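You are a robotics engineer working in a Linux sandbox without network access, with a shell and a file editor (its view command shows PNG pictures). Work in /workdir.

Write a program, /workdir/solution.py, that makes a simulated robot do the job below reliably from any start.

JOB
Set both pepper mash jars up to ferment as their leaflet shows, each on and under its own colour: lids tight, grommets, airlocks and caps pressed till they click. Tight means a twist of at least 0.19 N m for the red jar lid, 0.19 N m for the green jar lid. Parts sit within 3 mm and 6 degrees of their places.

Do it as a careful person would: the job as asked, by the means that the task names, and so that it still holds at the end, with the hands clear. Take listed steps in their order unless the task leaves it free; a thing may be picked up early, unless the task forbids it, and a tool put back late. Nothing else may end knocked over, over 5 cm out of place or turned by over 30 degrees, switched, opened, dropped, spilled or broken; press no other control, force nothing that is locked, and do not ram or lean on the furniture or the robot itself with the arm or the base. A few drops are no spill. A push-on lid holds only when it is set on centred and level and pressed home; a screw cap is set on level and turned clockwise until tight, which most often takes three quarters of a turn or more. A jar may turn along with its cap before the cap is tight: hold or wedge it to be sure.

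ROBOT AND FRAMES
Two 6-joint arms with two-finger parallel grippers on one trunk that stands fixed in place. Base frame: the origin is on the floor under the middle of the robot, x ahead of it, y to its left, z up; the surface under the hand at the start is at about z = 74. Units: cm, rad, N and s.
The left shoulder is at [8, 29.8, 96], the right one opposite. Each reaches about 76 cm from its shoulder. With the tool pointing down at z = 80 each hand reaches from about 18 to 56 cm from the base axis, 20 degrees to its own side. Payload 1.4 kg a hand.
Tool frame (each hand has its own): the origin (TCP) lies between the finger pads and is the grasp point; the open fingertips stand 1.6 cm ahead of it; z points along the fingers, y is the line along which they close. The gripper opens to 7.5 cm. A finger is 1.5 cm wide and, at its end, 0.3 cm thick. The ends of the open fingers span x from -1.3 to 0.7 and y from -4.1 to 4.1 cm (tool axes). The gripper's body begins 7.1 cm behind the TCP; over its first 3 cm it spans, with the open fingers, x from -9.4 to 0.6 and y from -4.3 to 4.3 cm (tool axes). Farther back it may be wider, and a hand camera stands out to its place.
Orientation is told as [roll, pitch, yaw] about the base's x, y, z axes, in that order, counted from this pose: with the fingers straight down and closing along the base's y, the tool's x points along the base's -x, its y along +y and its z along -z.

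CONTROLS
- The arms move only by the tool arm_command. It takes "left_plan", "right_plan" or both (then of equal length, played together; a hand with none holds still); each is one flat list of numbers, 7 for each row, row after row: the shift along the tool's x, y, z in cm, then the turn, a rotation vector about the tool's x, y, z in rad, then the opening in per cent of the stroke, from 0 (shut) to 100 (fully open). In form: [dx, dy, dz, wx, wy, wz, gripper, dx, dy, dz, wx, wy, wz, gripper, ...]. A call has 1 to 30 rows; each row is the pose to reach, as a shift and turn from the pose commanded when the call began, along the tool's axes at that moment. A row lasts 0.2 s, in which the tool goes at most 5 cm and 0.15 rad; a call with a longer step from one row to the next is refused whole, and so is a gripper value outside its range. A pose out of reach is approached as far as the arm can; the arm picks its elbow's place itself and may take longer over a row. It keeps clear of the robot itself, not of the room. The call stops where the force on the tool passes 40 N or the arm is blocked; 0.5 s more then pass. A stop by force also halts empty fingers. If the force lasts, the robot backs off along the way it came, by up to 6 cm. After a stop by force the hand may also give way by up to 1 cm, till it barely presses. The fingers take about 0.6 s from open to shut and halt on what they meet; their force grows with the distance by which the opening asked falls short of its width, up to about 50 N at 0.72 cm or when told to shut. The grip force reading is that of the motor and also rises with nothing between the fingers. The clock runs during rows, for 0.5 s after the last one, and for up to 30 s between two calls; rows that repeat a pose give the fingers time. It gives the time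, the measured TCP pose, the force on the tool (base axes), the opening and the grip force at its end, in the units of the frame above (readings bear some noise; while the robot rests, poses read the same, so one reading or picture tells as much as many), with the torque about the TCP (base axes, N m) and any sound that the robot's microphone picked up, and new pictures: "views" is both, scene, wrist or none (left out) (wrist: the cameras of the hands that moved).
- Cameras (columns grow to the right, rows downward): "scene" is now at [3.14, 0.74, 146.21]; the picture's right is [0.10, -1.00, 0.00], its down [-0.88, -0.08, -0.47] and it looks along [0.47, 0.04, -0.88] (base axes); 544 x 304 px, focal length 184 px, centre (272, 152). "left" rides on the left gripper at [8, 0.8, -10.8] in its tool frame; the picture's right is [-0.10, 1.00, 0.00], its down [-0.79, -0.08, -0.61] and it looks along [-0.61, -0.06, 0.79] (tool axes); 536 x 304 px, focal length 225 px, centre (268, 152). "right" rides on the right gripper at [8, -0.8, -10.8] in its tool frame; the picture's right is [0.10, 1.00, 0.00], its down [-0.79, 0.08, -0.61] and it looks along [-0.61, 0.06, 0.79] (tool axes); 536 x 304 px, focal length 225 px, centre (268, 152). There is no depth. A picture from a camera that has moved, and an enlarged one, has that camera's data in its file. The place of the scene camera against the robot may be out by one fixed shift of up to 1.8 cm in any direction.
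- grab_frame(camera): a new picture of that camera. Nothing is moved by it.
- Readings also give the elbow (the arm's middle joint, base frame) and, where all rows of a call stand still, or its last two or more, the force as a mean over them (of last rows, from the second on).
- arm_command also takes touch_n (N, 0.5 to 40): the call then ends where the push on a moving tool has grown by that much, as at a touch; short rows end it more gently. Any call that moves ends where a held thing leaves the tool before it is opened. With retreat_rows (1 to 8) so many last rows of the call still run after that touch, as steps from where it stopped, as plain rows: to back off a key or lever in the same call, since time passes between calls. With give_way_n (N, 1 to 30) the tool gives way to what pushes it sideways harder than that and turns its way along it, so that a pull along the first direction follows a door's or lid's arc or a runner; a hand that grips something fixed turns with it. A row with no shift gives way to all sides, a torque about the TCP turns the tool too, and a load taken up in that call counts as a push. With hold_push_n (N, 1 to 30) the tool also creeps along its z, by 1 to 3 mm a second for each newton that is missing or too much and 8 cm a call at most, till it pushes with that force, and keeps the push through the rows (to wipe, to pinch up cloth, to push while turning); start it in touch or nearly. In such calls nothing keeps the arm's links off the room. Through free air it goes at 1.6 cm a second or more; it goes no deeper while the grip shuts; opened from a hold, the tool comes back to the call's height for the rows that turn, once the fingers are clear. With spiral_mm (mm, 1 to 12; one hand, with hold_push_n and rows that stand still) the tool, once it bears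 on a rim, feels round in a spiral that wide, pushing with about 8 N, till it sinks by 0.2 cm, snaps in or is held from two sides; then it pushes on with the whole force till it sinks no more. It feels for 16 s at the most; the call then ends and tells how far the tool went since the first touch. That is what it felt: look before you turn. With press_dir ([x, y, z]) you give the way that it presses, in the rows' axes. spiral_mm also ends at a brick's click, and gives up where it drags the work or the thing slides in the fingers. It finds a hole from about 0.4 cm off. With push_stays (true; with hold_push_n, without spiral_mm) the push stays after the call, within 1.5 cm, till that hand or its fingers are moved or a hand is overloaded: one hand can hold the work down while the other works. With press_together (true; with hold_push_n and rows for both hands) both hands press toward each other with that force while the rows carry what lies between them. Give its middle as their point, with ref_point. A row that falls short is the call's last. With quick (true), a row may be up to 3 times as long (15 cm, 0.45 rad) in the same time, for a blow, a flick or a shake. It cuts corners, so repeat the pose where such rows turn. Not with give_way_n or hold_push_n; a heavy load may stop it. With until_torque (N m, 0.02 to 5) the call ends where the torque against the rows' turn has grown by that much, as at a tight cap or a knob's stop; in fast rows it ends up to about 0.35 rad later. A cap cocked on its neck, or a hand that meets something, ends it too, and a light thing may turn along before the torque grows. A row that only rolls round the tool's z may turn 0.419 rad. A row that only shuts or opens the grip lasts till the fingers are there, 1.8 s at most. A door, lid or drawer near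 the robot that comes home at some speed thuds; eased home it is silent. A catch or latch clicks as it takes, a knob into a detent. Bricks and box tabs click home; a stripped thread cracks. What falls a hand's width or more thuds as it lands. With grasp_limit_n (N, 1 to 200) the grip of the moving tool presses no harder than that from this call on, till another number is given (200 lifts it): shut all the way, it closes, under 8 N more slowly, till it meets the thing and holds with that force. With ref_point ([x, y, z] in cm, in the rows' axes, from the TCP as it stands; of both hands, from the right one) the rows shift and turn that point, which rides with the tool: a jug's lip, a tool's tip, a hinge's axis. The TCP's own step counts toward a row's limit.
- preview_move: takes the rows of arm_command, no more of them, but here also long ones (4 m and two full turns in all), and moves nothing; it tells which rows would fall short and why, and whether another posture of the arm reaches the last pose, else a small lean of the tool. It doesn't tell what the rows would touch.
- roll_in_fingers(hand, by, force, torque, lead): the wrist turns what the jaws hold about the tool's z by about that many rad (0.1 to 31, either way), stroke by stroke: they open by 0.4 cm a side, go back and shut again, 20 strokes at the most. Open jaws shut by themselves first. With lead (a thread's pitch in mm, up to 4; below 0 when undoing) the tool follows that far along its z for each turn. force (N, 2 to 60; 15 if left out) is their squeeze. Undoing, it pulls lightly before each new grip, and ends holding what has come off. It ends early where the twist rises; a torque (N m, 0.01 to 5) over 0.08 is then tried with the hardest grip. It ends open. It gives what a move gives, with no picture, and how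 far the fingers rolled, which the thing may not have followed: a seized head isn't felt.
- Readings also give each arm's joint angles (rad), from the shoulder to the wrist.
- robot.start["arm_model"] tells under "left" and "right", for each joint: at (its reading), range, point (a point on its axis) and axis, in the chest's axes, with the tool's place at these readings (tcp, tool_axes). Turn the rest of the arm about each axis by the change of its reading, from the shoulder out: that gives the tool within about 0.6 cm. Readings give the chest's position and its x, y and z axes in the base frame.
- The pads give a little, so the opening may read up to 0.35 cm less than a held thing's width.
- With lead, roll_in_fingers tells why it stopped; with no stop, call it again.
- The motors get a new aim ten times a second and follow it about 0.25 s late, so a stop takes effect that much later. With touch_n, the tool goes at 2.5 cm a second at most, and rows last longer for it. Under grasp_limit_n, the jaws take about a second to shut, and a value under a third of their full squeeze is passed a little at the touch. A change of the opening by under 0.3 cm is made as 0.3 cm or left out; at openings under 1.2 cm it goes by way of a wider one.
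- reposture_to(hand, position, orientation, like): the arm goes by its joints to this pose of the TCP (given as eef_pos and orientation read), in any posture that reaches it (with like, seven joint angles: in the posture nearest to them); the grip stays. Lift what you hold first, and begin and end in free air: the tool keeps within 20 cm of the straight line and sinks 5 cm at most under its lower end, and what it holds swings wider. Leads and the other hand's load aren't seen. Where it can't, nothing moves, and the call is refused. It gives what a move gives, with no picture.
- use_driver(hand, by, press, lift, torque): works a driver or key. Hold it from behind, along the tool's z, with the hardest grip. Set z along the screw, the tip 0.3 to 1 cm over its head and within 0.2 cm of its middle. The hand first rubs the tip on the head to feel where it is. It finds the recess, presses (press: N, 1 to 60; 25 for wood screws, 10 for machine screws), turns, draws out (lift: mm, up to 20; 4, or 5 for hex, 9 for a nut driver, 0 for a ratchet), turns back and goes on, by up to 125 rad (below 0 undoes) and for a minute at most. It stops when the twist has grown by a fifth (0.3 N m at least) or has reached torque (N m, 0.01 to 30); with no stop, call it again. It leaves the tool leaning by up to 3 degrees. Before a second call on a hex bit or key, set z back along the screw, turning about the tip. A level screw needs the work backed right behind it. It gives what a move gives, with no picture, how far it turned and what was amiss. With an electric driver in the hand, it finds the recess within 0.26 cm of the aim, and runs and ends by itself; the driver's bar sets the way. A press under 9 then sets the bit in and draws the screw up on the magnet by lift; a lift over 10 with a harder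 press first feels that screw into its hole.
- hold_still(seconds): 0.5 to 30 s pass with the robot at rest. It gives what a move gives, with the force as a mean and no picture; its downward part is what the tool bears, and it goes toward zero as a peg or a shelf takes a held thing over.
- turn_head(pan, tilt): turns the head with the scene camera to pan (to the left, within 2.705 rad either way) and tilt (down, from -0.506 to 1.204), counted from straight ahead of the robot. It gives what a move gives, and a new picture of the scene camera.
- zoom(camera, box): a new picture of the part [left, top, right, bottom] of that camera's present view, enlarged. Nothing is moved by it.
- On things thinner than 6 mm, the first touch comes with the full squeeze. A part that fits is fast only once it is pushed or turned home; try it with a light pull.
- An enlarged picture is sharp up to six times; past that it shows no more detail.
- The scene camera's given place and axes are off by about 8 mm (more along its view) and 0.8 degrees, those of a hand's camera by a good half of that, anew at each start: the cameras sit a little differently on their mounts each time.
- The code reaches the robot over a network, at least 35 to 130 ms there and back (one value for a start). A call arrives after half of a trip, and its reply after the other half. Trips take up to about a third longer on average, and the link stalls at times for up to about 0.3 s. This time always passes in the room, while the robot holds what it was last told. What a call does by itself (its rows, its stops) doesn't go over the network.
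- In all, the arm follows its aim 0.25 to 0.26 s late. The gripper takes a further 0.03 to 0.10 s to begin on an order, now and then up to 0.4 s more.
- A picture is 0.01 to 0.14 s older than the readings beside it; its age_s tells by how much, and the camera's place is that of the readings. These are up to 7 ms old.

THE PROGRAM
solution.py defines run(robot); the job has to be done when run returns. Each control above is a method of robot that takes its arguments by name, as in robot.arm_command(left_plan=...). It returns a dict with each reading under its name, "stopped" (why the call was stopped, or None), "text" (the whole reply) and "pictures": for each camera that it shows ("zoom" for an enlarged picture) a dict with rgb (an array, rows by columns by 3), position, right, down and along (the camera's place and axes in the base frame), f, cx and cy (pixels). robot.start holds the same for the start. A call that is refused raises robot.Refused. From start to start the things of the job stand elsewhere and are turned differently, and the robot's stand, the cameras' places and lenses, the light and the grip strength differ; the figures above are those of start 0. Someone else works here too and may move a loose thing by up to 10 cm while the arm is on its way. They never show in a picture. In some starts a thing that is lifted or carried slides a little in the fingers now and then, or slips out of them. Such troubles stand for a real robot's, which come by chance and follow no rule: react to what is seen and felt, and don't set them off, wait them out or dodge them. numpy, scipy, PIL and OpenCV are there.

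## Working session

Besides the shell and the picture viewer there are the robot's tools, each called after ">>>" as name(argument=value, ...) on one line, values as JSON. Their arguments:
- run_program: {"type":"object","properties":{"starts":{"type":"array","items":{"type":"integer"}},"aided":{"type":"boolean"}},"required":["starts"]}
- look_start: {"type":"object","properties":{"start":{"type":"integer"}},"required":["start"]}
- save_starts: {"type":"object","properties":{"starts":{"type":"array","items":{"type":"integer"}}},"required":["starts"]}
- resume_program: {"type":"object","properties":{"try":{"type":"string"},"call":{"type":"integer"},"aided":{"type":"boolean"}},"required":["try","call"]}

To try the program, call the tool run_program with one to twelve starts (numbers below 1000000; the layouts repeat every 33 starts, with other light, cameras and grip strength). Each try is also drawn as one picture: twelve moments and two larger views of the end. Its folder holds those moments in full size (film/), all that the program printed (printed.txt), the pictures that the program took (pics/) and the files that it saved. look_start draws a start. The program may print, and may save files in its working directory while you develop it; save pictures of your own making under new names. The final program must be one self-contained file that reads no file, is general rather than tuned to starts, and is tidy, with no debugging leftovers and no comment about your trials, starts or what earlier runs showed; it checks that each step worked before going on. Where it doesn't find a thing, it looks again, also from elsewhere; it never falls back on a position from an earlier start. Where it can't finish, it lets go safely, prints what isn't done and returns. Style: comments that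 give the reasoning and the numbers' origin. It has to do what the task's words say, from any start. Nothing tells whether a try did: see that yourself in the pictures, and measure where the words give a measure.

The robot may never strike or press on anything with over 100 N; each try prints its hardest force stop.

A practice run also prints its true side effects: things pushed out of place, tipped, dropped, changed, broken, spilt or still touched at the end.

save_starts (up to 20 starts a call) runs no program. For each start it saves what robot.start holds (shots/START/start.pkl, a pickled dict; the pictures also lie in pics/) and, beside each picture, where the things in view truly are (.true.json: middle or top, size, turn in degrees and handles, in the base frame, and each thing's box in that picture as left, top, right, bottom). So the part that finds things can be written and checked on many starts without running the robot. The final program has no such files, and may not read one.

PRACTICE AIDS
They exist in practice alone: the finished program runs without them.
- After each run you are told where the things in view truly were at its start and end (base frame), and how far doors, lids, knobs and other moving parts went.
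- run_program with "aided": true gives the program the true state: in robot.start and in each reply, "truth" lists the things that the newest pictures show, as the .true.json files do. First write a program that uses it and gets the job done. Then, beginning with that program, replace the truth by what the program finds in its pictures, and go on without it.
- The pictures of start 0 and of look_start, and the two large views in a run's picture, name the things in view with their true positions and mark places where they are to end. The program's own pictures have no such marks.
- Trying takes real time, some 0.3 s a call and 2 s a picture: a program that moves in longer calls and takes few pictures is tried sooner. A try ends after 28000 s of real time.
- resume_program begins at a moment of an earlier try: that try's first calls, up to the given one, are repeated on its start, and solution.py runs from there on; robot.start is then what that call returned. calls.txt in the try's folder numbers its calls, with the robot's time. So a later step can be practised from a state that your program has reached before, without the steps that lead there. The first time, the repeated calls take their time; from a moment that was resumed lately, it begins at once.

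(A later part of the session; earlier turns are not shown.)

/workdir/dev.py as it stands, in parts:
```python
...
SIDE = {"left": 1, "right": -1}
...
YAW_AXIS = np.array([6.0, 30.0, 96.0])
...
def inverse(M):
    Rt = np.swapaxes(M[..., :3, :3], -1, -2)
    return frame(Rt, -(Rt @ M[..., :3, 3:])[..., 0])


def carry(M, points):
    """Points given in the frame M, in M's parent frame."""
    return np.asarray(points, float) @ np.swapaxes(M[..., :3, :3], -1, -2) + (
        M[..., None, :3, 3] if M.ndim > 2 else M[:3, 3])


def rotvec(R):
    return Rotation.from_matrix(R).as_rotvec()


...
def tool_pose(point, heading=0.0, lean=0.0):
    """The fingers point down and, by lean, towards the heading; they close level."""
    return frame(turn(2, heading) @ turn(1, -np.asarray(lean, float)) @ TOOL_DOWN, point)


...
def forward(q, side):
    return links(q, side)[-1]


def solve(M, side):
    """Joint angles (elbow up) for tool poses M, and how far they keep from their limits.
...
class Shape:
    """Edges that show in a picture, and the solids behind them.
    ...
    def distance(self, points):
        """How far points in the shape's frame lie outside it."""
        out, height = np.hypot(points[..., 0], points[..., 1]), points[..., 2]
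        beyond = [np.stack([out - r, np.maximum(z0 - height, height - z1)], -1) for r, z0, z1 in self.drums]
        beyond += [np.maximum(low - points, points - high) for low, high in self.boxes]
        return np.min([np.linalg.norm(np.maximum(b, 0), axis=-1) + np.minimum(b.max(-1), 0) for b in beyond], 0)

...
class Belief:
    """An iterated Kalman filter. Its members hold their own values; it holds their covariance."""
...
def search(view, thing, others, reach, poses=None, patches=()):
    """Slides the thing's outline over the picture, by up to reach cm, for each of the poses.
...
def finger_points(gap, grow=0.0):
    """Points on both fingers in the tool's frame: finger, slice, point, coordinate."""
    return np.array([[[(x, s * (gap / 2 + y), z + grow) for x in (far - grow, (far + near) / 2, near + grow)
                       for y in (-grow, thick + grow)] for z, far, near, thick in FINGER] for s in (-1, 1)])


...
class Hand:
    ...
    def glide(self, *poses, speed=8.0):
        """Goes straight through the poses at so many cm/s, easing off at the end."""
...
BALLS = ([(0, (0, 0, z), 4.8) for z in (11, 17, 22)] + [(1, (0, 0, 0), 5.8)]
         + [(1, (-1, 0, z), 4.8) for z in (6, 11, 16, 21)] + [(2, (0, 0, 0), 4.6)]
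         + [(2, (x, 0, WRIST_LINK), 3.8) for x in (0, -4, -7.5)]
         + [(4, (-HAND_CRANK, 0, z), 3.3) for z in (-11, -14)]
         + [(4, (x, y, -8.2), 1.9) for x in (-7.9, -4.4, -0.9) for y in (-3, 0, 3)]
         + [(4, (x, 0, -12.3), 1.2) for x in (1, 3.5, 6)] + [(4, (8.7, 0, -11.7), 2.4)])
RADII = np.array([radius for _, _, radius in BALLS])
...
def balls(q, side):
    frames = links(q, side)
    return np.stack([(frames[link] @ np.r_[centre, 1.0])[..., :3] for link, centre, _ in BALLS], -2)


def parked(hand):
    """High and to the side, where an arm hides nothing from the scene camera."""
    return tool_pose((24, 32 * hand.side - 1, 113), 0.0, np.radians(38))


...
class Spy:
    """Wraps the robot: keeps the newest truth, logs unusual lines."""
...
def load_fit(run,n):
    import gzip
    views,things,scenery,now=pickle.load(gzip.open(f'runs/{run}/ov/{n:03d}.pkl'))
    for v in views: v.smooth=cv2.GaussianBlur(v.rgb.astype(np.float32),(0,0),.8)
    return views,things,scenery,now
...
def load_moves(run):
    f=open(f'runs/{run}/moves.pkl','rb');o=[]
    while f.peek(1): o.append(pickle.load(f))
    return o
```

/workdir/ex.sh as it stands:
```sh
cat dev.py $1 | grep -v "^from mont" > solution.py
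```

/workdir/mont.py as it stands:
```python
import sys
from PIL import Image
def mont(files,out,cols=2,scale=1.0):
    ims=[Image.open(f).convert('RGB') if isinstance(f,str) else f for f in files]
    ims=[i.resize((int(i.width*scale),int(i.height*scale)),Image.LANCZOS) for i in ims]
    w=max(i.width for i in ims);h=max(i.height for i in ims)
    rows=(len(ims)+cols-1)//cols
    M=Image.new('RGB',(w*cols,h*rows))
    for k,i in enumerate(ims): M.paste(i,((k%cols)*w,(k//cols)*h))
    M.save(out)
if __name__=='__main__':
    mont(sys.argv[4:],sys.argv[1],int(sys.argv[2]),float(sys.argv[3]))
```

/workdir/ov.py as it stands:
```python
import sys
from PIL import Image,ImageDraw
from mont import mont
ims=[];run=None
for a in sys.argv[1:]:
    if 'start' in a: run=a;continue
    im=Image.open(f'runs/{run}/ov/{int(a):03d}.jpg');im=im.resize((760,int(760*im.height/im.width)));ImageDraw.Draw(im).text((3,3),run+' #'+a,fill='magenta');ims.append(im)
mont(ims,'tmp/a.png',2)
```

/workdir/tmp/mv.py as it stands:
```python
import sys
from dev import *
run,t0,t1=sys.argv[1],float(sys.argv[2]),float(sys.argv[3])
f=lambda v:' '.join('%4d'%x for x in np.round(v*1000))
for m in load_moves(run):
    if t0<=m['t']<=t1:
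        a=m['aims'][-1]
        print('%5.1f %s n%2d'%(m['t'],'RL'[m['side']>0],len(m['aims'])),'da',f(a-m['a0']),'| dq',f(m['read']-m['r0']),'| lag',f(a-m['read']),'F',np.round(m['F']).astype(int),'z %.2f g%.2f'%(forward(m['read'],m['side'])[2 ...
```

```bash
cd /workdir; cut -c1-170 runs/021_start1/log.txt | sed -n '/== red lid/,$p' | head -42; echo; cut -c1-170 runs/021_start3/log.txt | sed -n '1,/== green jar/p' | head -30;  cut -c1-170 runs/021_start3/log.txt | sed -n '/== red lid/,$p' | head -30; echo;  cut -c1-170 runs/021_start8/log.txt | sed -n '/== red airlock/,$p' | head
```

```text
== red lid t143 call 118
  pick red lid [31.68  5.33 74.88] left [ 0.98 25.    0.99  0.99] w 5.56 #35
    picked gap 5.49 hold err [-0.08  0.08 -0.08  0.6  -0.08 -0.01] t153
  at seat left lean 25 gap 5.49 stroke 108 r 48
    second look #40 [0.89, 0.33]
  look t160 est [0.04 0.34] z 10.46 tilt 4.7 | true [-0.3 -0.1] z 10.70 tilt 0/0 yaw -79 -92 #40 met 0.89 0.33
  look t163 est [0.26 0.93] z 9.23 tilt 0.5 | true [-0.1  0.5] z 9.10 tilt 5/0 yaw -80 -92 #41 met 0.87 0.42
  look t166 est [0.36 0.73] z 9.46 tilt 0.9 | true [0.  0.3] z 9.30 tilt 5/0 yaw -81 -92 #42 met 0.88 0.44
  sunk(aim 0, 2) False t168 est [0.43 0.72] z 8.78 tilt 1.0  
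  look t169 est [0.15 0.64] z 9.40 tilt 0.8 | true [-0.2  0.2] z 9.30 tilt 4/0 yaw -81 -92 #43 met 0.91 0.40
  look t171 est [0.49 0.68] z 9.95 tilt 0.9 | true [0.2 0.3] z 9.90 tilt 4/0 yaw -81 -92 #44 met 0.86 0.34
  sunk(aim 0, 2) False t174 est [0.33 0.73] z 8.98 tilt 0.3  
  look t175 est [0.19 0.76] z 9.67 tilt 0.4 | true [-0.1  0.4] z 9.60 tilt 4/0 yaw -81 -92 #45 met 0.90 0.38
  look t176 est [0.39 0.62] z 9.60 tilt 0.7 | true [0.1 0.2] z 9.50 tilt 4/0 yaw -81 -92 #46 met 0.89 0.37
  sunk(aim 0, 2) False t179 est [0.29 0.68] z 8.94 tilt 0.4  
  look t180 est [0.25 0.71] z 9.35 tilt 0.5 | true [0.  0.3] z 9.30 tilt 4/0 yaw -81 -92 #47 met 0.91 0.35
  look t181 est [0.48 0.61] z 9.77 tilt 0.6 | true [0.2 0.3] z 9.70 tilt 4/0 yaw -81 -92 #48 met 0.87 0.35
  sunk(aim 0, 2) False t184 est [0.35 0.68] z 8.86 tilt 0.7  
  look t185 est [0.06 0.65] z 9.38 tilt 0.6 | true [-0.2  0.3] z 9.30 tilt 3/0 yaw -81 -92 #49 met 0.89 0.35
  look t188 est [0.25 0.6 ] z 9.81 tilt 0.9 | true [0.  0.3] z 9.80 tilt 3/0 yaw -81 -92 #50 met 0.86 0.40
  look t189 est [0.31 0.68] z 9.84 tilt 0.9 | true [0.1 0.3] z 9.80 tilt 3/0 yaw -81 -92 #51 met 0.88 0.36
  sunk(aim 0, 2) False t192 est [0.25 0.69] z 8.98 tilt 0.4  
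  look t193 est [0.05 0.65] z 9.45 tilt 0.6 | true [-0.2  0.3] z 9.40 tilt 3/0 yaw -82 -92 #52 met 0.91 0.35
  look t195 est [0.25 0.5 ] z 9.54 tilt 0.5 | true [0.  0.2] z 9.50 tilt 3/0 yaw -82 -92 #53 met 0.89 0.43
  sunk(aim 0, 6) False t201 est [0.35 0.49] z 8.37 tilt 0.6  
    twist 9 13 11 12 11 13 9 14 11 16 15 12 15 10 z 8.23
  look t219 est [0.34 0.76] z 8.32 tilt 0.5 | true [0.1 0.2] z 8.30 tilt 3/3 yaw 171 -92 #54 met 0.85 0.47
    twist 14 13 10 12 12 12 14 15 14 9 12 15 16 17 z 8.23
    second look #56 [0.91, 0.41]
  look t241 est [0.51 0.44] z 8.08 tilt 9.2 | true [0.  0.1] z 8.20 tilt 1/1 yaw 63 -92 #56 met 0.91 0.41
    twist 17 17 15 15 16 10 13 14 8 13 13 15 9 9 z 8.13
  look t264 est [1.23 0.3 ] z 7.92 tilt 4.8 | true [0.4 0.2] z 8.10 tilt 6/6 yaw -41 -91 #57 met 0.68 0.31
    twist 16 17 20 20 16 9 15 14 13 11 13 17 15 14 z 7.81
  look t288 est [1.2  0.32] z 7.75 tilt 5.2 | true [0.4 0.2] z 8.00 tilt 6/6 yaw -141 -91 #58 met 0.66 0.27
    twist 8 20 14 24 12 10 16 17 13 13 14 15 14 21 z 7.67
  look t311 est [1.01 0.32] z 7.59 tilt 5.4 | true [0.3 0.2] z 7.90 tilt 5/5 yaw 114 -91 #59 met 0.67 0.33
    twist 19 28 28 28 38 39 39 48 z 7.56
  look t330 est [0.46 0.17] z 7.48 tilt 7.1 | true [0. 0.] z 7.80 tilt 0/0 yaw 86 -93 #60 met 0.77 0.29
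TROUBLE the red lid doesn't sit right #60 call 286 ['check']
survey #62 t334 missing []
== red lid t334 call 293
  pick red lid [51.74 15.84 83.69] left [ 1.32 20.    1.    0.95] w 5.56 #62

survey #4 t7 missing []
== red jar t7 call 9
  pick red jar [79.96 43.11 78.57] left [ 0.3  75.    0.24  0.99] w 4.84 #4
TROUBLE the red jar is not where it should be #7 call 16 ['bring', 'fetch', 'pick_up', 'pick_up', 'see', 'see']
survey #9 t28 missing []
== red jar t28 call 23
  pick red jar [72.06 39.34 78.57] left [ 1.22 55.    1.    0.99] w 4.84 #9
    picked gap 4.79 hold err [ 0.18 -0.06  0.   -0.14  0.92 -1.48] t40
  at seat left lean 54 gap 4.79 stroke 0 r 60
  look t45 est [-0.1   0.23] z 4.19 tilt 0.3 | true [0.03 0.36] z 4.10 tilt 1/0 #13 met 0.68 0.93
  look t46 est [-0.11  0.11] z 3.39 tilt 0.3 | true [0.03 0.16] z 3.30 tilt 1/0 #14 met 0.76 0.82
  look t51 est [0.17 0.07] z 3.59 tilt 0.4 | true [0.33 0.16] z 3.50 tilt 0/0 #15 met 0.69 0.84
  look t52 est [ 0.13 -0.03] z 3.61 tilt 0.5 | true [0.23 0.06] z 3.50 tilt 0/0 #16 met 0.68 0.87
  sunk(aim 0, 5) True t57 est [-0.04 -0.05] z 2.27 tilt 0.8  
  look t62 est [-0.01 -0.01] z 1.23 tilt 0.2 | true [0.13 0.06] z 1.20 tilt 0/0 #17 met 0.73 0.82
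== green jar t62 call 54
== red lid t143 call 133
  pick red lid [50.45 21.17 74.79] left [ 0.98 35.    0.99  0.98] w 5.56 #40
    picked gap 5.37 hold err [ 0.03 -0.03 -0.09 -0.27  0.43  0.  ] t152
  at seat left lean 35 gap 5.37 stroke 66 r 60
  look t158 est [-0.28  0.01] z 10.32 tilt 0.9 | true [-0.2  0. ] z 10.20 tilt 0/0 yaw -162 86 #44 met 0.96 0.48
  look t159 est [-0.14  0.08] z 9.32 tilt 0.4 | true [-0.1  0.1] z 9.30 tilt 0/0 yaw -162 86 #45 met 0.96 0.36
  look t161 est [-0.05 -0.  ] z 9.29 tilt 0.3 | true [0. 0.] z 9.30 tilt 1/0 yaw -162 86 #46 met 0.95 0.46
  sunk(aim 0, 4) True t165 est [-0.21  0.08] z 8.33 tilt 0.8  
    twist 14 9 9 16 11 14 12 15 9 z 8.27
  look t176 est [0.01 0.05] z 8.29 tilt 0.1 | true [0. 0.] z 8.30 tilt 0/0 yaw 132 85 #47 met 0.89 0.52
    twist 19 12 12 11 15 9 11 15 14 z 8.18
  look t192 est [0.01 0.03] z 8.23 tilt 0.6 | true [0. 0.] z 8.30 tilt 0/0 yaw 67 84 #48 met 0.87 0.52
    twist 15 17 15 14 9 7 12 14 17 z 8.13
  look t209 est [0.01 0.02] z 8.15 tilt 0.7 | true [0. 0.] z 8.20 tilt 0/0 yaw 2 84 #49 met 0.84 0.48
    twist 12 12 13 13 11 10 10 14 16 z 8.09
  look t224 est [0.05 0.03] z 8.10 tilt 0.9 | true [0.1 0. ] z 8.10 tilt 1/1 yaw -64 84 #50 met 0.81 0.47
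    twist 14 11 16 10 12 12 12 14 12 z 7.97
  look t240 est [ 0.05 -0.01] z 8.00 tilt 1.1 | true [0. 0.] z 8.00 tilt 0/0 yaw -129 83 #51 met 0.87 0.37
    twist 11 11 15 13 14 10 13 14 12 z 7.90
  look t256 est [ 0.05 -0.01] z 7.92 tilt 1.2 | true [0. 0.] z 8.00 tilt 0/0 yaw 165 83 #52 met 0.89 0.42
    twist 13 12 13 12 9 13 15 15 11 z 7.76
  look t272 est [0.06 0.02] z 7.85 tilt 1.4 | true [0. 0.] z 7.90 tilt 0/0 yaw 100 83 #53 met 0.87 0.46
    twist 15 14 16 17 13 10 15 25 27 z 7.68
  look t288 est [0.08 0.09] z 7.81 tilt 1.6 | true [0. 0.] z 7.80 tilt 1/1 yaw 35 83 #54 met 0.85 0.40
    twist 28 30 29 42 39 45 z 7.81
  look t304 est [0.02 0.12] z 7.78 tilt 1.7 | true [0. 0.] z 7.80 tilt 0/0 yaw 21 83 #55 met 0.87 0.51
TROUBLE the red lid doesn't sit right #55 call 277 ['check']
survey #57 t308 missing []
== red lid t308 call 284
  at seat left lean 40 gap 6.83 stroke 78 r 60

== red airlock t548 call 482
  pick red airlock [57.99 29.2  75.58] left [  0.97 105.     0.97   0.99] w 3.25 #78
    picked gap 3.3 hold err [ 0.38  0.02 -0.24 -0.03  2.    0.29] t563
TROUBLE there is no place to put the red airlock down #81 call 494 ['bring', 'fetch', 'put_down']
CRASH Traceback (most recent call last):
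  File "solution.py", line 1761, in run
    fit_part(bench, seat)
    ~~~~~~~~^^^^^^^^^^^^^
  File "solution.py", line 1899, in fit_part
    try: _fp(b,seat)
```

```bash
cd /workdir; ./py tmp/mv.py 021_start5 170 184 | cut -c1-200 | head -6;  ./py ov.py 021_start13 39 40 41 52; cp tmp/a.png tmp/b.png
```

```text
173.1 L n16 da -446 -693  866  155  -68 -150 | dq -342 -941 1031  199  -40  -68 | lag -102  234 -174  -43  -26  -78 F [ 4 -3  2] z 86.80 g7.22 travel
174.4 L n 9 da   -3  401  106 -483    2    5 | dq   -1    1    1    0   -1    0 | lag -103  635  -69 -526  -24  -73 F [ 3 -2  1] z 86.78 g7.22 travel
176.0 L n 2 da  -11  121  -57 -363   74  -10 | dq  -30  129    1 -416   78  -35 | lag  -84  627 -127 -473  -28  -48 F [3 0 1] z 87.23 g7.22 take_aim
177.3 L n 2 da    9 -132   63  301  -64   -2 | dq   13 -135    1  349  -73    5 | lag  -89  630  -65 -521  -18  -56 F [0 1 0] z 87.21 g7.22 take_aim
178.6 L n 2 da    8   72  -19 -222   30    8 | dq   11   59   24 -237   45    5 | lag  -91  643 -108 -507  -33  -52 F [ 1  0 -1] z 87.13 g7.22 take_aim
179.6 L n 2 da   -4  -66   27  166  -19  -12 | dq   -1  -63   -2  188  -26   -7 | lag  -94  640  -79 -529  -26  -58 F [ 3  0 -1] z 86.97 g7.22 take_aim
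```

View /workdir/tmp/b.png

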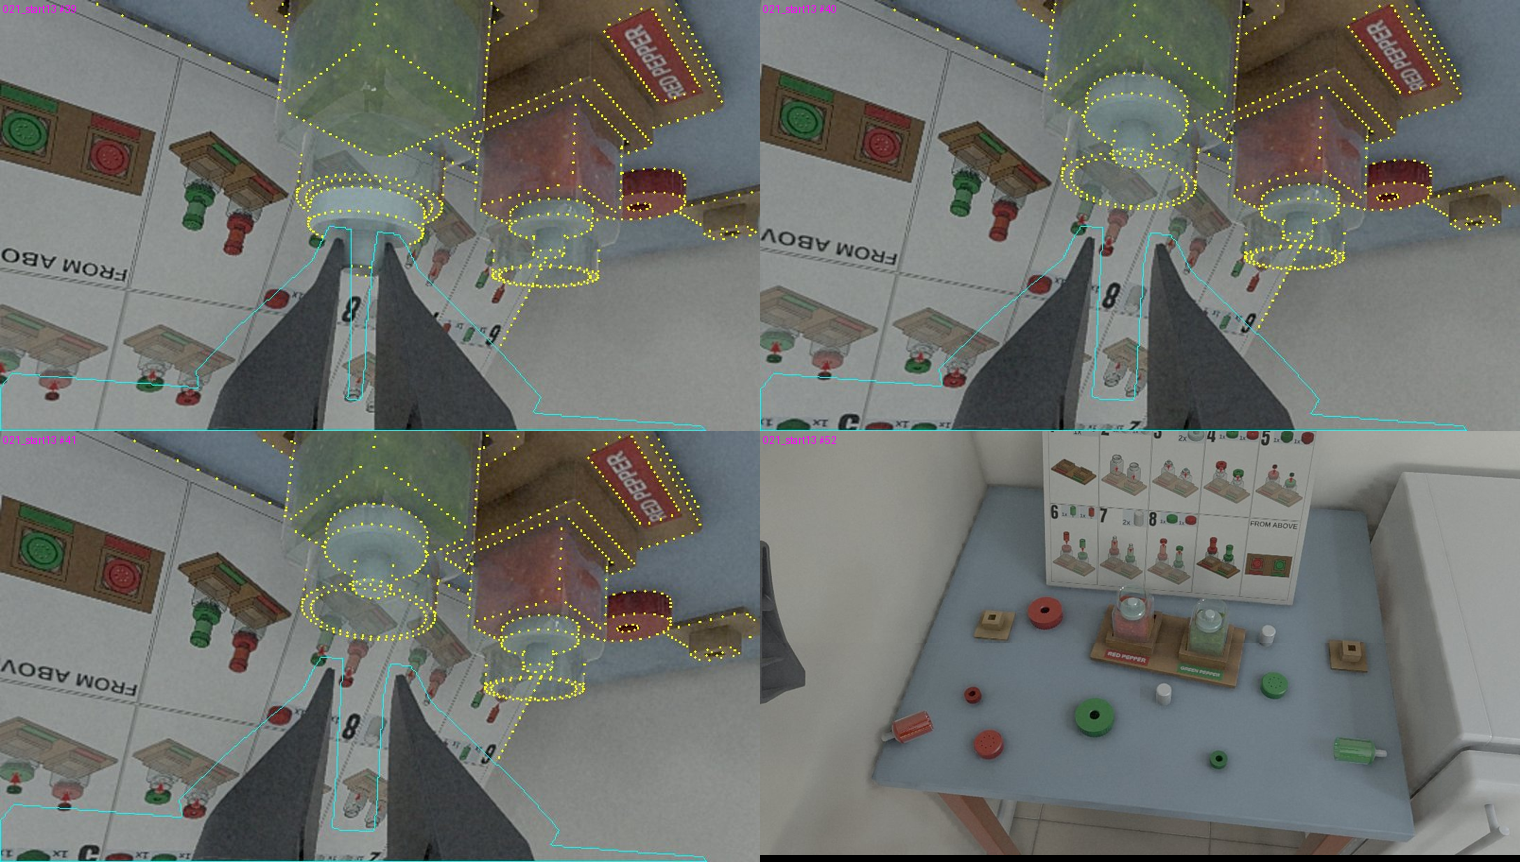

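```bash
cd /workdir; cat > tmp/q1.py <<'EOF'
from dev import *
for run,t0 in (('021_start5',173),('021_start4',639.5)):
    ms=load_moves(run);i=[k for k,m in enumerate(ms) if m['t']>=t0][0]
    for m in ms[i-2:i+2]:
        print(run,m['t'],m['side'],m['who'],'read',m['read'],forward(m['read'],m['side'])[:3,3],'aim',m['aims'][-1],forward(m['aims'][-1],m['side'])[:3,3])
    o=[m for m in ms[:i] if m['side']!=ms[i]['side']][-1];print(' other',forward(o['read'],o['side'])[:3,3])
    m=ms[i];print(forward(m['aims'],m['side'])[:,:3,3].round(1).tolist())
EOF
./py tmp/q1.py
cat > tmp/e10.py <<'EOF'
def run(robot):
    robot=Spy(robot);b=Belief();H=[Hand(robot,b,n) for n in SIDE]
    for h in H: h.glide(parked(h),speed=15)
    rng=np.random.default_rng(int(robot.start['right_eef_pos'][0]*100));out=[]
    for i in range(500):
        h=H[i%2];bearing=rng.uniform(-1.1,.45)*h.side;r=rng.uniform(18,42)
        P=tool_pose(YAW_AXIS*[1,h.side,0]+(r*np.cos(bearing),r*np.sin(bearing),rng.uniform(75,90)),bearing+rng.uniform(-2,2),rng.uniform(-.6,1.0))
        q,mg=solve(P,h.side)
        if mg<.05: continue
        d=inverse(h.aim)@P
        try: t=robot.preview_move(**{h.name+'_plan':np.r_[d[:3,3],rotvec(d[:3,:3]),60].tolist()})
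        except Exception as e: t=dict(text='EXC '+str(e))
        out.append((h.side,q,{k:v for k,v in t.items() if k!='pictures'}))
    pickle.dump(out,open('prev.pkl','wb'))
EOF
sh ex.sh tmp/e10.py
```

```text
021_start5 168.3 1 ['release', 'let_go', 'grip'] read [0.63 0.67 1.55 0.24 1.6  0.  ] [49.33 -0.93 85.31] aim [ 0.62  0.68  1.55  0.24  1.59 -0.  ] [49.4  -0.68 84.76]
021_start5 169.7 1 ['glide', 'follow', 'move'] read [0.63 0.59 1.54 0.34 1.6  0.  ] [48.34 -0.46 88.5 ] aim [0.63 0.57 1.53 0.34 1.6  0.01] [48.56 -0.73 89.53]
021_start5 173.1 1 ['travel', 'follow', 'move'] read [ 0.29 -0.35  2.57  0.54  1.56 -0.07] [26.11 24.09 86.8 ] aim [ 0.19 -0.12  2.4   0.49  1.53 -0.14] [31.48 25.13 86.8 ]
021_start5 174.4 1 ['travel', 'follow', 'move'] read [ 0.29 -0.35  2.57  0.54  1.56 -0.07] [26.09 24.11 86.78] aim [ 0.18  0.28  2.51  0.01  1.53 -0.14] [33.   24.94 76.35]
 other [ 24.16 -33.13 113.19]
[[47.5, 1.1, 88.9], [45.6, 3.2, 88.7], [43.1, 6.0, 88.4], [40.2, 9.1, 88.0], [37.4, 11.9, 87.7], [34.8, 14.7, 87.4], [32.2, 17.6, 87.2], [29.6, 20.4, 86.9], [27.1, 23.1, 86.7], [25.3, 25.1, 86.6], [24.3, 26.2, 86.5], [23.8, 26.8, 86.4], [26.4, 26.3, 86.9], [28.9, 25.7, 86.8], [30.5, 25.3, 86.8], [31.5, 25.1, 86.8]]
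021_start4 632.7 -1 ['travel', 'follow', 'move'] read [0.63 0.13 1.76 1.11 1.62 0.33] [ 29.81 -11.99  95.89] aim [0.63 0.15 1.74 1.11 1.61 0.33] [ 30.19 -11.47  95.93]
021_start4 638.3 -1 ['travel', 'follow', 'move'] read [ 0.97  0.07  2.24  0.93  1.88 -1.2 ] [ 25.92 -16.87  88.53] aim [ 0.97  0.06  2.25  0.93  1.89 -1.21] [ 25.99 -16.86  88.61]
021_start4 639.9 -1 ['travel', 'follow', 'move'] read [ 0.92  0.19  2.37  0.66  1.88 -1.25] [ 26.69 -17.85  83.01] aim [ 0.87  0.41  2.47  0.34  1.89 -1.31] [ 27.33 -19.12  76.51]
021_start4 641.2 -1 ['take_aim', 'jog', 'move'] read [ 0.91  0.21  2.35  0.59  1.9  -1.25] [ 28.3 -16.5  82.9] aim [ 0.87  0.42  2.43  0.28  1.9  -1.3 ] [ 29.22 -17.19  76.7 ]
 other [ 23.95  30.75 113.22]
[[26.1, -17.5, 86.6], [26.4, -17.9, 84.2], [26.8, -18.4, 81.4], [27.0, -18.8, 78.9], [27.2, -19.0, 77.4], [27.3, -19.1, 76.5]]
```

>>> run_program(starts=[4,5], aided=true)

```text
start 4: the program ran to its end; ended at 48 s after 451 calls; force stops 0; side effects: none; picture: runs/022_start4/film.png
truly, at the start (base frame, cm): jar stand middle [53.9, 3.6, 75.6], turned -91.0 degrees; red mash jar middle [58.1, 24.0, 78.6], turned -89.0 degrees; glass weight middle [32.5, 24.5, 75.1], turned -92.0 degrees; white airlock bell middle [40.3, 8.4, 75.5], turned -103.0 degrees; green mash jar middle [46.6, -14.6, 78.6], turned -70.0 degrees; glass weight middle [30.2, -12.6, 75.1], turned -148.0 degrees; white airlock bell middle [37.1, -11.7, 75.5], turned 173.0 degrees; red jar lid middle [46.3, 23.6, 74.9], turned -33.0 degrees; red grommet middle [44.1, 2.6, 74.8], turned 3.0 degrees; red airlock middle [45.8, 34.7, 75.7], turned 129.0 degrees; red airlock cap middle [28.4, 38.1, 74.8], turned -49.0 degrees; green jar lid middle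 [39.9, -5.0, 74.9], turned 89.0 degrees; green grommet middle [35.3, 1.8, 74.8], turned -1.0 degrees; green airlock middle [28.8, -20.3, 75.7], turned 127.0 degrees; green airlock cap middle [28.9, 5.7, 74.8], turned 93.0 degrees; airlock rack middle [54.0, 33.5, 75.2], turned -90.0 degrees
truly, at the end (base frame, cm): jar stand middle [53.9, 3.6, 75.6], turned -91.0 degrees; red mash jar middle [58.1, 24.0, 78.6], turned -89.0 degrees; glass weight middle [32.5, 24.5, 75.1], turned -92.0 degrees; white airlock bell middle [40.3, 8.4, 75.5], turned -103.0 degrees; green mash jar middle [46.6, -14.6, 78.6], turned -70.0 degrees; glass weight middle [30.2, -12.6, 75.1], turned -148.0 degrees; white airlock bell middle [37.1, -11.7, 75.5], turned 173.0 degrees; red jar lid middle [46.3, 23.6, 74.9], turned -33.0 degrees; red grommet middle [44.1, 2.6, 74.8], turned 3.0 degrees; red airlock middle [45.8, 34.7, 75.7], turned 129.0 degrees; red airlock cap middle [28.4, 38.1, 74.8], turned -49.0 degrees; green jar lid middle [39.9, -5.0, 74.9], turned 89.0 degrees; green grommet middle [35.3, 1.8, 74.8], turned -1.0 degrees; green airlock middle [28.8, -20.3, 75.7], turned 127.0 degrees; green airlock cap middle [28.9, 5.7, 74.8], turned 93.0 degrees

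start 5: the program ran to its end; ended at 43 s after 445 calls; force stops 0; side effects: none; picture: runs/022_start5/film.png
truly, at the start (base frame, cm): jar stand middle [49.4, 4.4, 75.6], turned -93.0 degrees; red mash jar middle [38.7, 36.0, 78.6], turned -115.0 degrees; glass weight middle [46.9, 25.9, 75.1], turned -129.0 degrees; white airlock bell middle [67.8, 27.1, 75.5], turned 179.0 degrees; green mash jar middle [49.8, -12.9, 78.6], turned -93.0 degrees; glass weight middle [42.0, -21.9, 75.1], turned 88.0 degrees; white airlock bell middle [31.3, -10.8, 75.5], turned 45.0 degrees; red jar lid middle [33.5, 24.7, 74.9], turned 87.0 degrees; red grommet middle [38.4, 17.7, 74.8], turned -166.0 degrees; red airlock middle [59.3, 13.5, 75.7], turned 121.0 degrees; red airlock cap middle [36.1, 9.7, 74.8], turned 129.0 degrees; green jar lid middle [41.0, -13.3, 74.9], turned 115.0 degrees; green grommet middle [36.7, -5.6, 74.8], turned -80.0 degrees; green airlock middle [48.9, -19.4, 75.7], turned 159.0 degrees; green airlock cap middle [32.0, -19.9, 74.8], turned -68.0 degrees; airlock rack middle [54.0, 33.5, 75.2], turned -90.0 degrees
truly, at the end (base frame, cm): jar stand middle [49.4, 4.4, 75.6], turned -93.0 degrees; red mash jar middle [38.7, 36.0, 78.6], turned -115.0 degrees; glass weight middle [46.9, 25.9, 75.1], turned -129.0 degrees; white airlock bell middle [67.8, 27.1, 75.5], turned 179.0 degrees; green mash jar middle [49.8, -12.9, 78.6], turned -93.0 degrees; glass weight middle [42.0, -21.9, 75.1], turned 88.0 degrees; white airlock bell middle [31.3, -10.8, 75.5], turned 45.0 degrees; red jar lid middle [33.5, 24.7, 74.9], turned 87.0 degrees; red grommet middle [38.4, 17.7, 74.8], turned -166.0 degrees; red airlock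 middle [59.3, 13.5, 75.7], turned 121.0 degrees; red airlock cap middle [36.1, 9.7, 74.8], turned 129.0 degrees; green jar lid middle [41.0, -13.3, 74.9], turned 115.0 degrees; green grommet middle [36.7, -5.6, 74.8], turned -80.0 degrees; green airlock middle [48.9, -19.4, 75.7], turned 159.0 degrees; green airlock cap middle [32.0, -19.9, 74.8], turned -68.0 degrees
```

```bash
cd /workdir; cat > tmp/q2.py <<'EOF'
from dev import *
import re,collections
D=pickle.load(open('runs/022_start4/prev.pkl','rb'))+pickle.load(open('runs/022_start5/prev.pkl','rb'))
c=collections.Counter();ex={}
for s,q,t in D:
    k=re.sub(r'-?\d+\.?\d*','N',t['text']).replace('left','X').replace('right','X')[:230];c[k]+=1;ex[k]=t
for k,n in c.most_common(9): print(n,ex[k]['text'][:420],[x for x in ex[k] if x!='text'],'\n')
EOF
./py tmp/q2.py
```

```text
781 every row is in reach ['stopped', 'every row is in reach', 'truth'] 

61 left hand would fall short: row 1 (row 1: the arm would meet the robot's body; short by 0.8 cm and 0.035 rad; no clear posture reaches the last pose from here; it does with the tool turned by [0.052, 0.244, 0.07] rad about the base axes) ['stopped', 'left hand would fall short', 'truth'] 

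39 left hand would fall short: row 1 (row 1: the arm would meet the robot's body; short by 5.7 cm and 0.384 rad; no clear posture reaches the last pose from here) ['stopped', 'left hand would fall short', 'truth'] 

11 right hand would fall short: row 1 (row 1: the arm would meet the robot's body; short by 8.8 cm and 0.157 rad; another posture of the arm reaches the last pose) ['stopped', 'right hand would fall short', 'truth'] 
```

```bash
cd /workdir; cat > tmp/q2.py <<'EOF'
from dev import *
import re,collections
D=pickle.load(open('runs/022_start4/prev.pkl','rb'))+pickle.load(open('runs/022_start5/prev.pkl','rb'))
S=np.array([s for s,q,t in D]);Q=np.array([q for s,q,t in D]);bad=np.array(['short' in t['text'] for s,q,t in D])
short=np.array([float(re.search(r'short by ([\d.]+)',t['text'])[1]) if b else 0 for (s,q,t),b in zip(D,bad)])
B=np.array([balls(q,s)*[1,s,1] for s,q in zip(S,Q)])
print(bad[S>0].mean(),bad[S<0].mean())
# which single feature separates
F={}
for i,(l,c,r) in enumerate(BALLS):
    if l>=2:
        F['minx%d'%i]=B[:,i,0]-r
        F['axis%d'%i]=np.hypot(B[:,i,0]-6,B[:,i,1]-30)-r
        F['plate%d'%i]=Shape(boxes=[np.array([(-30,-42,80),(16,42,89)])]).distance(B[:,i])-r
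        F['upper%d'%i]=np.linalg.norm(B[:,i,None]-B[:,:3],axis=-1).min(1)-r
for j in range(6): F['q%d'%j]=Q[:,j];F['-q%d'%j]=-Q[:,j]
res=[]
for k,v in F.items():
    o=np.argsort(v);e=np.cumsum(~bad[o])+bad.sum()-np.cumsum(bad[o]);res.append((e.min(),k,v[o][e.argmin()]))
for r in sorted(res)[:10]: print(r)
for i,b in enumerate(BALLS): print(i,b,end='; ')
pickle.dump((S,Q,bad,short),open('tmp/prev.pkl','wb'))
EOF
./py tmp/q2.py; ./py -c "
import pickle
s=pickle.load(open('shots/0/start.pkl','rb'));print([k for k in s]);print(s['arm_model']['left'].keys() if isinstance(s['arm_model']['left'],dict) else '')"
```

```text
0.14220183486238533 0.1074561403508772
(np.int64(43), 'plate12', np.float64(4.478004072420817))
(np.int64(45), 'plate13', np.float64(6.166066112232408))
(np.int64(47), 'plate21', np.float64(4.74284756650273))
(np.int64(48), 'plate18', np.float64(5.362251026562189))
(np.int64(56), 'plate10', np.float64(10.3775823744609))
(np.int64(56), 'plate9', np.float64(7.40926551392456))
(np.int64(60), 'plate11', np.float64(12.151089361724026))
(np.int64(61), 'plate20', np.float64(3.6025064839360383))
(np.int64(61), 'plate23', np.float64(5.400548946207951))
(np.int64(62), 'minx12', np.float64(19.325187409594704))
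0 (0, (0, 0, 11), 4.8); 1 (0, (0, 0, 17), 4.8); 2 (0, (0, 0, 22), 4.8); 3 (1, (0, 0, 0), 5.8); 4 (1, (-1, 0, 6), 4.8); 5 (1, (-1, 0, 11), 4.8); 6 (1, (-1, 0, 16), 4.8); 7 (1, (-1, 0, 21), 4.8); 8 (2, (0, 0, 0), 4.6); 9 (2, (0, 0, 7.4), 3.8); 10 (2, (-4, 0, 7.4), 3.8); 11 (2, (-7.5, 0, 7.4), 3.8); 12 (4, (-4.4, 0, -11), 3.3); 13 (4, (-4.4, 0, -14), 3.3); 14 (4, (-7.9, -3, -8.2), 1.9); 15 (4, (-7.9, 0, -8.2), 1.9); 16 (4, (-7.9, 3, -8.2), 1.9); 17 (4, (-4.4, -3, -8.2), 1.9); 18 (4, (-4.4, 0, -8.2), 1.9); 19 (4, (-4.4, 3, -8.2), 1.9); 20 (4, (-0.9, -3, -8.2), 1.9); 21 (4, (-0.9, 0, -8.2), 1.9); 22 (4, (-0.9, 3, -8.2), 1.9); 23 (4, (1, 0, -12.3), 1.2); 24 (4, (3.5, 0, -12.3), 1.2); 25 (4, (6, 0, -12.3), 1.2); 26 (4, (8.7, 0, -11.7), 2.4); ['stopped', 'text', 'clock', 'left_eef_pos', 'left_orientation', 'left_contact_force', 'left_moment', 'left_finger_gap', 'left_grasp_force', 'left_joint angles', 'left_elbow', 'right_eef_pos', 'right_orientation', 'right_contact_force', 'right_moment', 'right_finger_gap', 'right_grasp_force', 'right_joint angles', 'right_elbow', 'chest position', 'chest axes', 'head pan, tilt', 'pictures', 'arm_model']
dict_keys(['at', 'range', 'point', 'axis', 'slides', 'tcp', 'tool_axes'])
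```

```bash
cd /workdir; cat > tmp/q3.py <<'EOF'
from dev import *
from scipy.optimize import differential_evolution as de
S,Q,bad,short=pickle.load(open('tmp/prev.pkl','rb'))
B=np.array([balls(q,s)*[1,s,1] for s,q in zip(S,Q)])
T=np.array([carry(forward(q,s),finger_points(4.5).reshape(-1,3))*[1,s,1] for s,q in zip(S,Q)])
H=B[:,8:];R=RADII[8:]
def parts(p):
    x,z,r,zc,mu,cam=p
    RR=R.copy();RR[-1]+=cam
    box=Shape(boxes=[np.array([(-30,-42,60),(x,42,z)])]);cyl=Shape(drums=[(r,60,zc)])
    a=np.minimum((box.distance(H)-RR).min(1),box.distance(T).min(1));b=(cyl.distance(H-[6,30,0])-RR).min(1)
    c=(np.linalg.norm(H[:,1:,None]-B[:,None,:3],axis=-1)-RR[1:,None]-4.8).min((1,2))-mu
    return np.array([a,b,c])
def cost(p):
    d=parts(p).min(0);return np.sum(1/(1+np.exp(np.clip(np.where(bad,-d,d)/.25,-50,50))))
r=de(cost,[(10,26),(75,100),(3,14),(90,110),(-4,4),(-2.4,3)],seed=1,maxiter=40,popsize=10)
print(r.x,r.fun);d=parts(r.x);m=d.min(0);print('errors',((m<0)!=bad).sum(),'which',np.bincount(d.argmin(0)[bad]))
print('missed',np.sort(m[bad])[-12:],'false',np.sort(m[~bad])[:12])
for i in np.argsort(-m*bad)[:6]: print(Q[i],forward(Q[i],S[i])[:3,3],B[i,26],short[i],d[:,i])
EOF
./py tmp/q3.py
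```

```text
[ 17.77  86.01   7.3  105.82   0.02  -1.67] 18.08131369145842
errors 14 which [100  11]
missed [-0.32 -0.27 -0.15 -0.08 -0.06 -0.01  0.    0.01  0.15  1.53  1.91  4.22] false [-0.51 -0.24 -0.19 -0.18 -0.16 -0.11 -0.06 -0.02  0.    0.21  0.24  0.29]
[-0.02  0.31  2.83 -0.55  2.37  0.85] [30.82 40.07 77.06] [24.35 27.01 77.  ] 19.6 [ 5.6   4.22 13.16]
[-0.38  0.06  2.53  0.49  1.59  0.22] [23.85 36.43 80.51] [16.04 31.01 91.57] 8.7 [ 1.91  2.06 11.64]
[ 0.22 -0.38  2.64  0.44  1.72  0.3 ] [ 27.11 -26.53  85.98] [14.18 25.04 92.55] 7.8 [ 5.81  1.53 11.8 ]
[ 0.22  0.06  2.98 -0.46  2.39  0.86] [28.53 35.2  79.17] [19.43 23.82 78.78] 19.2 [ 0.93  0.15 11.18]
[1.05 0.25 2.21 0.67 2.25 1.56] [26.34 -8.49 83.14] [14.02  1.59 86.76] 0.4 [ 0.01 16.66 16.57]
[ 0.53  0.11  2.65  0.29  1.35 -1.19] [ 23.53 -20.04  77.15] [25.29 31.12 86.47] 1.2 [ 0.    7.74 12.58]
```

```bash
cd /workdir; for s in 4 5 13 8; do awk '/^==/{if(l)print h, l; h=$2" "$3; l=""} /look t/{l=$0} END{print h,l}' runs/021_start$s/log.txt | cut -c1-135; done | sort -k2,2 -s | grep -v "jar "
```

```text
red airlock   look t626 est [ 0.11 -0.01] z -0.13 tilt 0.2 | true [0. 0.] z -0.10 tilt 0/0 #89 met 0.86 0.95
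green airlock   look t513 est [0.05 0.02] z -0.14 tilt 0.2 | true [0. 0.] z -0.10 tilt 0/0 #86 met 0.90 0.97
green airlock   look t422 est [0.13 0.08] z -0.19 tilt 0.8 | true [0. 0.] z -0.10 tilt 0/0 #88 met 0.84 0.95
red airlock 
red bell   look t778 est [0.1  0.02] z 2.80 tilt 0.0 | true [0.1 0. ] z 3.10 tilt 0/0 #114 met -1.00 0.80
green bell   look t542 est [0.05 0.  ] z 2.80 tilt 0.0 | true [-0.1  0. ] z 3.10 tilt 0/0 #94 met -1.00 0.76
green bell   look t452 est [0.07 0.01] z 2.80 tilt 0.0 | true [0.1 0.1] z 3.10 tilt 0/0 #96 met -1.00 0.85
red cap   look t829 est [ 0.1  -0.06] z 6.79 tilt 0.6 | true [ 0.2 -0.1] z 6.70 tilt 1/0 #131 met 0.98 0.92
red cap   look t897 est [ 0.23 -0.08] z 7.11 tilt 0.6 | true [ 0.3 -0.1] z 7.00 tilt 1/0 #151 met 0.97 0.94
red cap   look t965 est [-0.02  0.08] z 6.04 tilt 0.6 | true [0.1 0. ] z 6.00 tilt 0/0 #164 met 0.89 0.93
red cap   look t975 est [-0.01  0.07] z 6.03 tilt 0.4 | true [0.1 0. ] z 6.00 tilt 0/0 #167 met 0.88 0.91
green cap   look t578 est [-0.01 -0.09] z 5.83 tilt 0.8 | true [0. 0.] z 5.80 tilt 0/0 #102 met 0.88 0.84
green cap   look t589 est [ 0.02 -0.07] z 5.80 tilt 0.4 | true [0. 0.] z 5.80 tilt 0/0 #105 met 0.93 0.80
green cap   look t621 est [ 0.05 -0.03] z 5.76 tilt 0.2 | true [0. 0.] z 5.80 tilt 0/0 #108 met 0.91 0.82
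green cap   look t654 est [ 0.05 -0.03] z 5.76 tilt 0.2 | true [0. 0.] z 5.80 tilt 0/0 #111 met 0.93 0.83
green cap   look t486 est [-0.03  0.01] z 5.95 tilt 0.2 | true [0. 0.] z 6.00 tilt 0/0 #103 met 0.88 0.76
green cap   look t494 est [-0.03  0.01] z 5.95 tilt 0.2 | true [0. 0.] z 6.00 tilt 0/0 #106 met 0.90 0.81
green cap   look t526 est [0.03 0.02] z 5.94 tilt 0.9 | true [0. 0.] z 6.00 tilt 0/0 #109 met 0.85 0.82
green cap   look t558 est [0.06 0.04] z 5.91 tilt 0.9 | true [0. 0.] z 6.00 tilt 0/0 #112 met 0.86 0.83
red grommet   look t510 est [-0.06  0.02] z 1.33 tilt 0.6 | true [0. 0.] z 1.20 tilt 0/0 #69 met 0.82 0.94
green grommet   look t584 est [-0.06  0.08] z 1.34 tilt 0.8 | true [0. 0.] z 1.20 tilt 0/0 #82 met 0.90 0.96
green grommet   look t463 est [-0.08 -0.07] z 1.36 tilt 0.2 | true [0. 0.] z 1.20 tilt 0/0 #76 met 0.74 0.93
green grommet   look t385 est [-0.06 -0.04] z 1.31 tilt 0.7 | true [0. 0.] z 1.20 tilt 0/0 #80 met 0.79 0.89
red grommet   look t501 est [-0.01  0.01] z 1.27 tilt 0.9 | true [0. 0.] z 1.20 tilt 0/0 #70 met 0.81 0.93
green grommet   look t548 est [-0.09  0.05] z 1.34 tilt 0.5 | true [0. 0.] z 1.20 tilt 0/0 #78 met 0.84 0.95
red lid   look t287 est [ 0.21 -0.02] z 7.80 tilt 1.0 | true [0. 0.] z 7.80 tilt 0/0 yaw -175 -93 #46 met 0.86 0.55
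green lid   look t459 est [-0.01 -0.03] z 7.85 tilt 1.5 | true [0. 0.] z 7.80 tilt 0/0 yaw -21 -93 #61 met 0.84 0.28
green lid   look t416 est [0.02 0.  ] z 7.73 tilt 0.5 | true [0. 0.] z 7.80 tilt 0/0 yaw 12 -95 #69 met 0.87 0.67
green lid   look t342 est [0.23 0.03] z 7.79 tilt 0.2 | true [0. 0.] z 7.80 tilt 0/0 yaw -101 -100 #72 met 0.85 0.36
red lid   look t290 est [ 0.08 -0.08] z 7.79 tilt 1.3 | true [0. 0.] z 7.80 tilt 0/0 yaw -108 128 #47 met 0.83 0.48
green lid   look t446 est [0.12 0.02] z 7.71 tilt 0.7 | true [0. 0.] z 7.80 tilt 0/0 yaw -36 38 #61 met 0.88 0.77
red weight   look t112 est [-0.12 -0.03] z 5.83 tilt 0.7 | true [-0.1  0. ] z 5.80 tilt 0/0 #27 met 0.86 0.61
green weight   look t142 est [ 0.06 -0.14] z 5.87 tilt 0.4 | true [ 0.  -0.1] z 5.80 tilt 0/0 #34 met 0.79 0.56
red weight   look t121 est [ 0.15 -0.2 ] z 5.93 tilt 0.2 | true [ 0.2 -0.1] z 5.80 tilt 0/0 #28 met 0.79 0.50
green weight   look t170 est [-0.13  0.06] z 5.82 tilt 0.4 | true [-0.2  0.1] z 5.80 tilt 0/0 #36 met 0.72 0.47
red weight   look t138 est [-0.11  0.03] z 5.79 tilt 1.1 | true [-0.2  0.1] z 5.80 tilt 0/0 #33 met 0.77 0.52
green weight   look t161 est [ 0.05 -0.02] z 9.26 tilt 0.3 | true [0. 0.] z 9.10 tilt 1/0 #39 met 0.74 0.56
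red weight   look t114 est [-0.21  0.09] z 5.85 tilt 0.7 | true [-0.2  0.2] z 5.80 tilt 0/0 #27 met 0.83 0.57
green weight   look t142 est [0.05 0.12] z 5.76 tilt 1.1 | true [-0.1  0.2] z 5.80 tilt 0/0 #34 met 0.82 0.50
```

```bash
cd /workdir; for s in 5 13; do sed -n '/== green cap/,$p' runs/021_start$s/log.txt | head -19| cut -c1-135; done; ./py tmp/mv.py 021_start4 950 964 | cut -c1-190
```

```text
== green cap t542 call 492
  pick green cap [ 30.79 -20.67  74.75] right [ 0.99 20.    1.    0.99] w 3.94 #94
    picked gap 3.91 hold err [ 0.02  0.04 -0.11  1.21  0.15  0.18] t554
  at seat right lean 21 gap 3.91 stroke 0 r 51
  look t558 est [-0.24  0.08] z 8.07 tilt 1.0 | true [-0.3  0.2] z 8.00 tilt 1/0 #98 met 0.98 0.64
  look t560 est [ 0.21 -0.07] z 7.15 tilt 0.0 | true [0.2 0. ] z 7.20 tilt 1/0 #99 met 0.98 0.79
  look t562 est [ 0.14 -0.01] z 6.99 tilt 0.4 | true [0.1 0.1] z 7.00 tilt 1/0 #100 met 0.97 0.74
  sunk(aim 0, 2) True t564 est [-0.03 -0.09] z 5.95 tilt 1.1  
  at seat right lean 25 gap 5.21 stroke 0 r 51
  look t570 est [ 0.03 -0.05] z 5.95 tilt 0.6 | true [0. 0.] z 6.00 tilt 0/0 #101 met 0.92 0.82
  sunk(aim 1, 2) True t574 est [ 0.03 -0.05] z 6.04 tilt 0.6  
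   [577] heard snap
    push 8 z 5.65
  look t578 est [-0.01 -0.09] z 5.83 tilt 0.8 | true [0. 0.] z 5.80 tilt 0/0 #102 met 0.88 0.84
TROUBLE the green cap doesn't sit right #102 call 525 ['check']
survey #104 t583 missing []
== green cap t583 call 531
  at seat right lean 25 gap 1.31 stroke 0 r 51
  look t589 est [ 0.02 -0.07] z 5.80 tilt 0.4 | true [0. 0.] z 5.80 tilt 0/0 #105 met 0.93 0.80
== green cap t452 call 403
  pick green cap [ 51.17 -12.65  74.57] right [ 0.97 40.    0.96  0.97] w 3.94 #96
    picked gap 3.92 hold err [ 0.2   0.12 -0.16 -0.14 -0.05 -0.17] t468
  at seat right lean 40 gap 3.92 stroke 0 r 58
  look t472 est [0.19 0.06] z 8.21 tilt 0.3 | true [0.2 0.1] z 8.20 tilt 0/0 #100 met 0.94 0.68
  look t473 est [0.17 0.06] z 7.03 tilt 0.2 | true [0.1 0.1] z 7.00 tilt 0/0 #101 met 0.97 0.79
  sunk(aim 0, 2) True t475 est [-0.   -0.04] z 5.88 tilt 1.4  
  at seat right lean 40 gap 5.21 stroke 0 r 58
  look t479 est [-0.04  0.  ] z 5.95 tilt 0.2 | true [-0.1  0. ] z 6.00 tilt 0/0 #102 met 0.85 0.76
   [484] heard snap
  sunk(aim 2, 3) True t484 est [-0.04  0.  ] z 6.03 tilt 0.2  
  look t486 est [-0.03  0.01] z 5.95 tilt 0.2 | true [0. 0.] z 6.00 tilt 0/0 #103 met 0.88 0.76
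TROUBLE the green cap doesn't sit right #103 call 437 ['check']
survey #105 t490 missing []
== green cap t490 call 442
  at seat right lean 40 gap 1.29 stroke 0 r 58
  look t494 est [-0.03  0.01] z 5.95 tilt 0.2 | true [0. 0.] z 6.00 tilt 0/0 #106 met 0.90 0.81
  sunk(aim 1, 6) False t501 est [-0.03  0.01] z 6.13 tilt 0.2  
    push 8 z 5.94
950.1 L n 2 da    0    2   -3    0    0   -2 | dq    0    0    0    1    0    0 | lag    0    4    0   -1    0    0 F [ 9 -3  4] z 92.56 g3.93 sink
951.4 L n 2 da    0    0    0    1    0    0 | dq   -1    0    0    0    0    2 | lag    1    5    0    0    0   -2 F [ 9 -4  3] z 92.56 g3.93 sink
952.8 L n 4 da  -14  -44   83  -78  -25    6 | dq   -9  -32   65  -56  -21    2 | lag   -4   -7   18  -22   -4    2 F [ 2 -1  2] z 92.50 g3.93 glide
953.8 L n 1 da    0    0    0    0    0    0 | dq    0   -1    3   -8    0    1 | lag   -4   -6   15  -14   -4    1 F [ 3 -2  2] z 92.49 g5.23 release
955.2 L n 4 da   16  -19 -142  150    9    7 | dq    7   -8 -129  137    1    4 | lag    5  -17    2    0    4    4 F [-3  3 -2] z 96.04 g5.23 glide
956.4 R n 2 da    0    0    0    0    0    4 | dq    1    0    3   -4   -1    3 | lag   86    8   21  -11   60    5 F [ 0 -3  2] z 113.70 g5.00 travel
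957.8 L n 4 da  -25   76  -26  -31  -85 -218 | dq  -18   54  -30  -28  -76 -210 | lag   -2    5    6   -4   -5   -4 F [-6  2 -2] z 94.40 g3.32 travel
959.4 L n 2 da    2  -62  108  -66   -3   -2 | dq   -1  -41  103  -62  -13  -12 | lag    1  -16   11   -7    4    6 F [ 8 -3  2] z 93.65 g1.32 take_aim
960.4 L n 2 da   -1   20  -11    7   -4   -6 | dq    1    4   -9    2    0    0 | lag   -1   -1    9   -2    0    0 F [-2  0  0] z 93.70 g1.32 sink
961.4 L n 2 da    1    5   -9    2    0    0 | dq   -1    2   -2    0    0    0 | lag    1    2    2    0    0    0 F [-6  2 -1] z 93.63 g1.32 sink
962.4 L n 2 da   -1    1   -2    0    0    0 | dq    0    2   -6    3    0    0 | lag    0    1    6   -3    0    0 F [0 0 1] z 93.70 g1.32 sink
963.4 L n 2 da    0    4   -6    3    0    0 | dq    0    4   -2   -1    0    0 | lag    0    1    2    1    0    0 F [-5  2 -2] z 93.58 g1.32 sink
```

```bash
cd /workdir
cat > tmp/raw.py <<'EOF'
"""raw.py run n [run n ...]: first view of fits, no overlay, contrast stretched"""
import sys
from dev import *
from mont import mont
ims=[]
for a in sys.argv[1:]:
    if 'start' in a: run=a;continue
    v=load_fit(run,int(a))[0][0];x=v.rgb.astype(float);lo,hi=np.percentile(x,[2,99]);x=np.clip((x-lo)/(hi-lo),0,1)**.8
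    im=Image.fromarray((255*x).astype(np.uint8));im=im.resize((800,int(800*im.height/im.width)),Image.BICUBIC);ImageDraw.Draw(im).text((3,3),run+' #'+a,fill='magenta');ims.append(im)
mont(ims,'tmp/a.png',2)
EOF
./py tmp/raw.py 021_start4 24 27 021_start1 38 40 021_start5 28 021_start8 12
```

```text
(no output)
```

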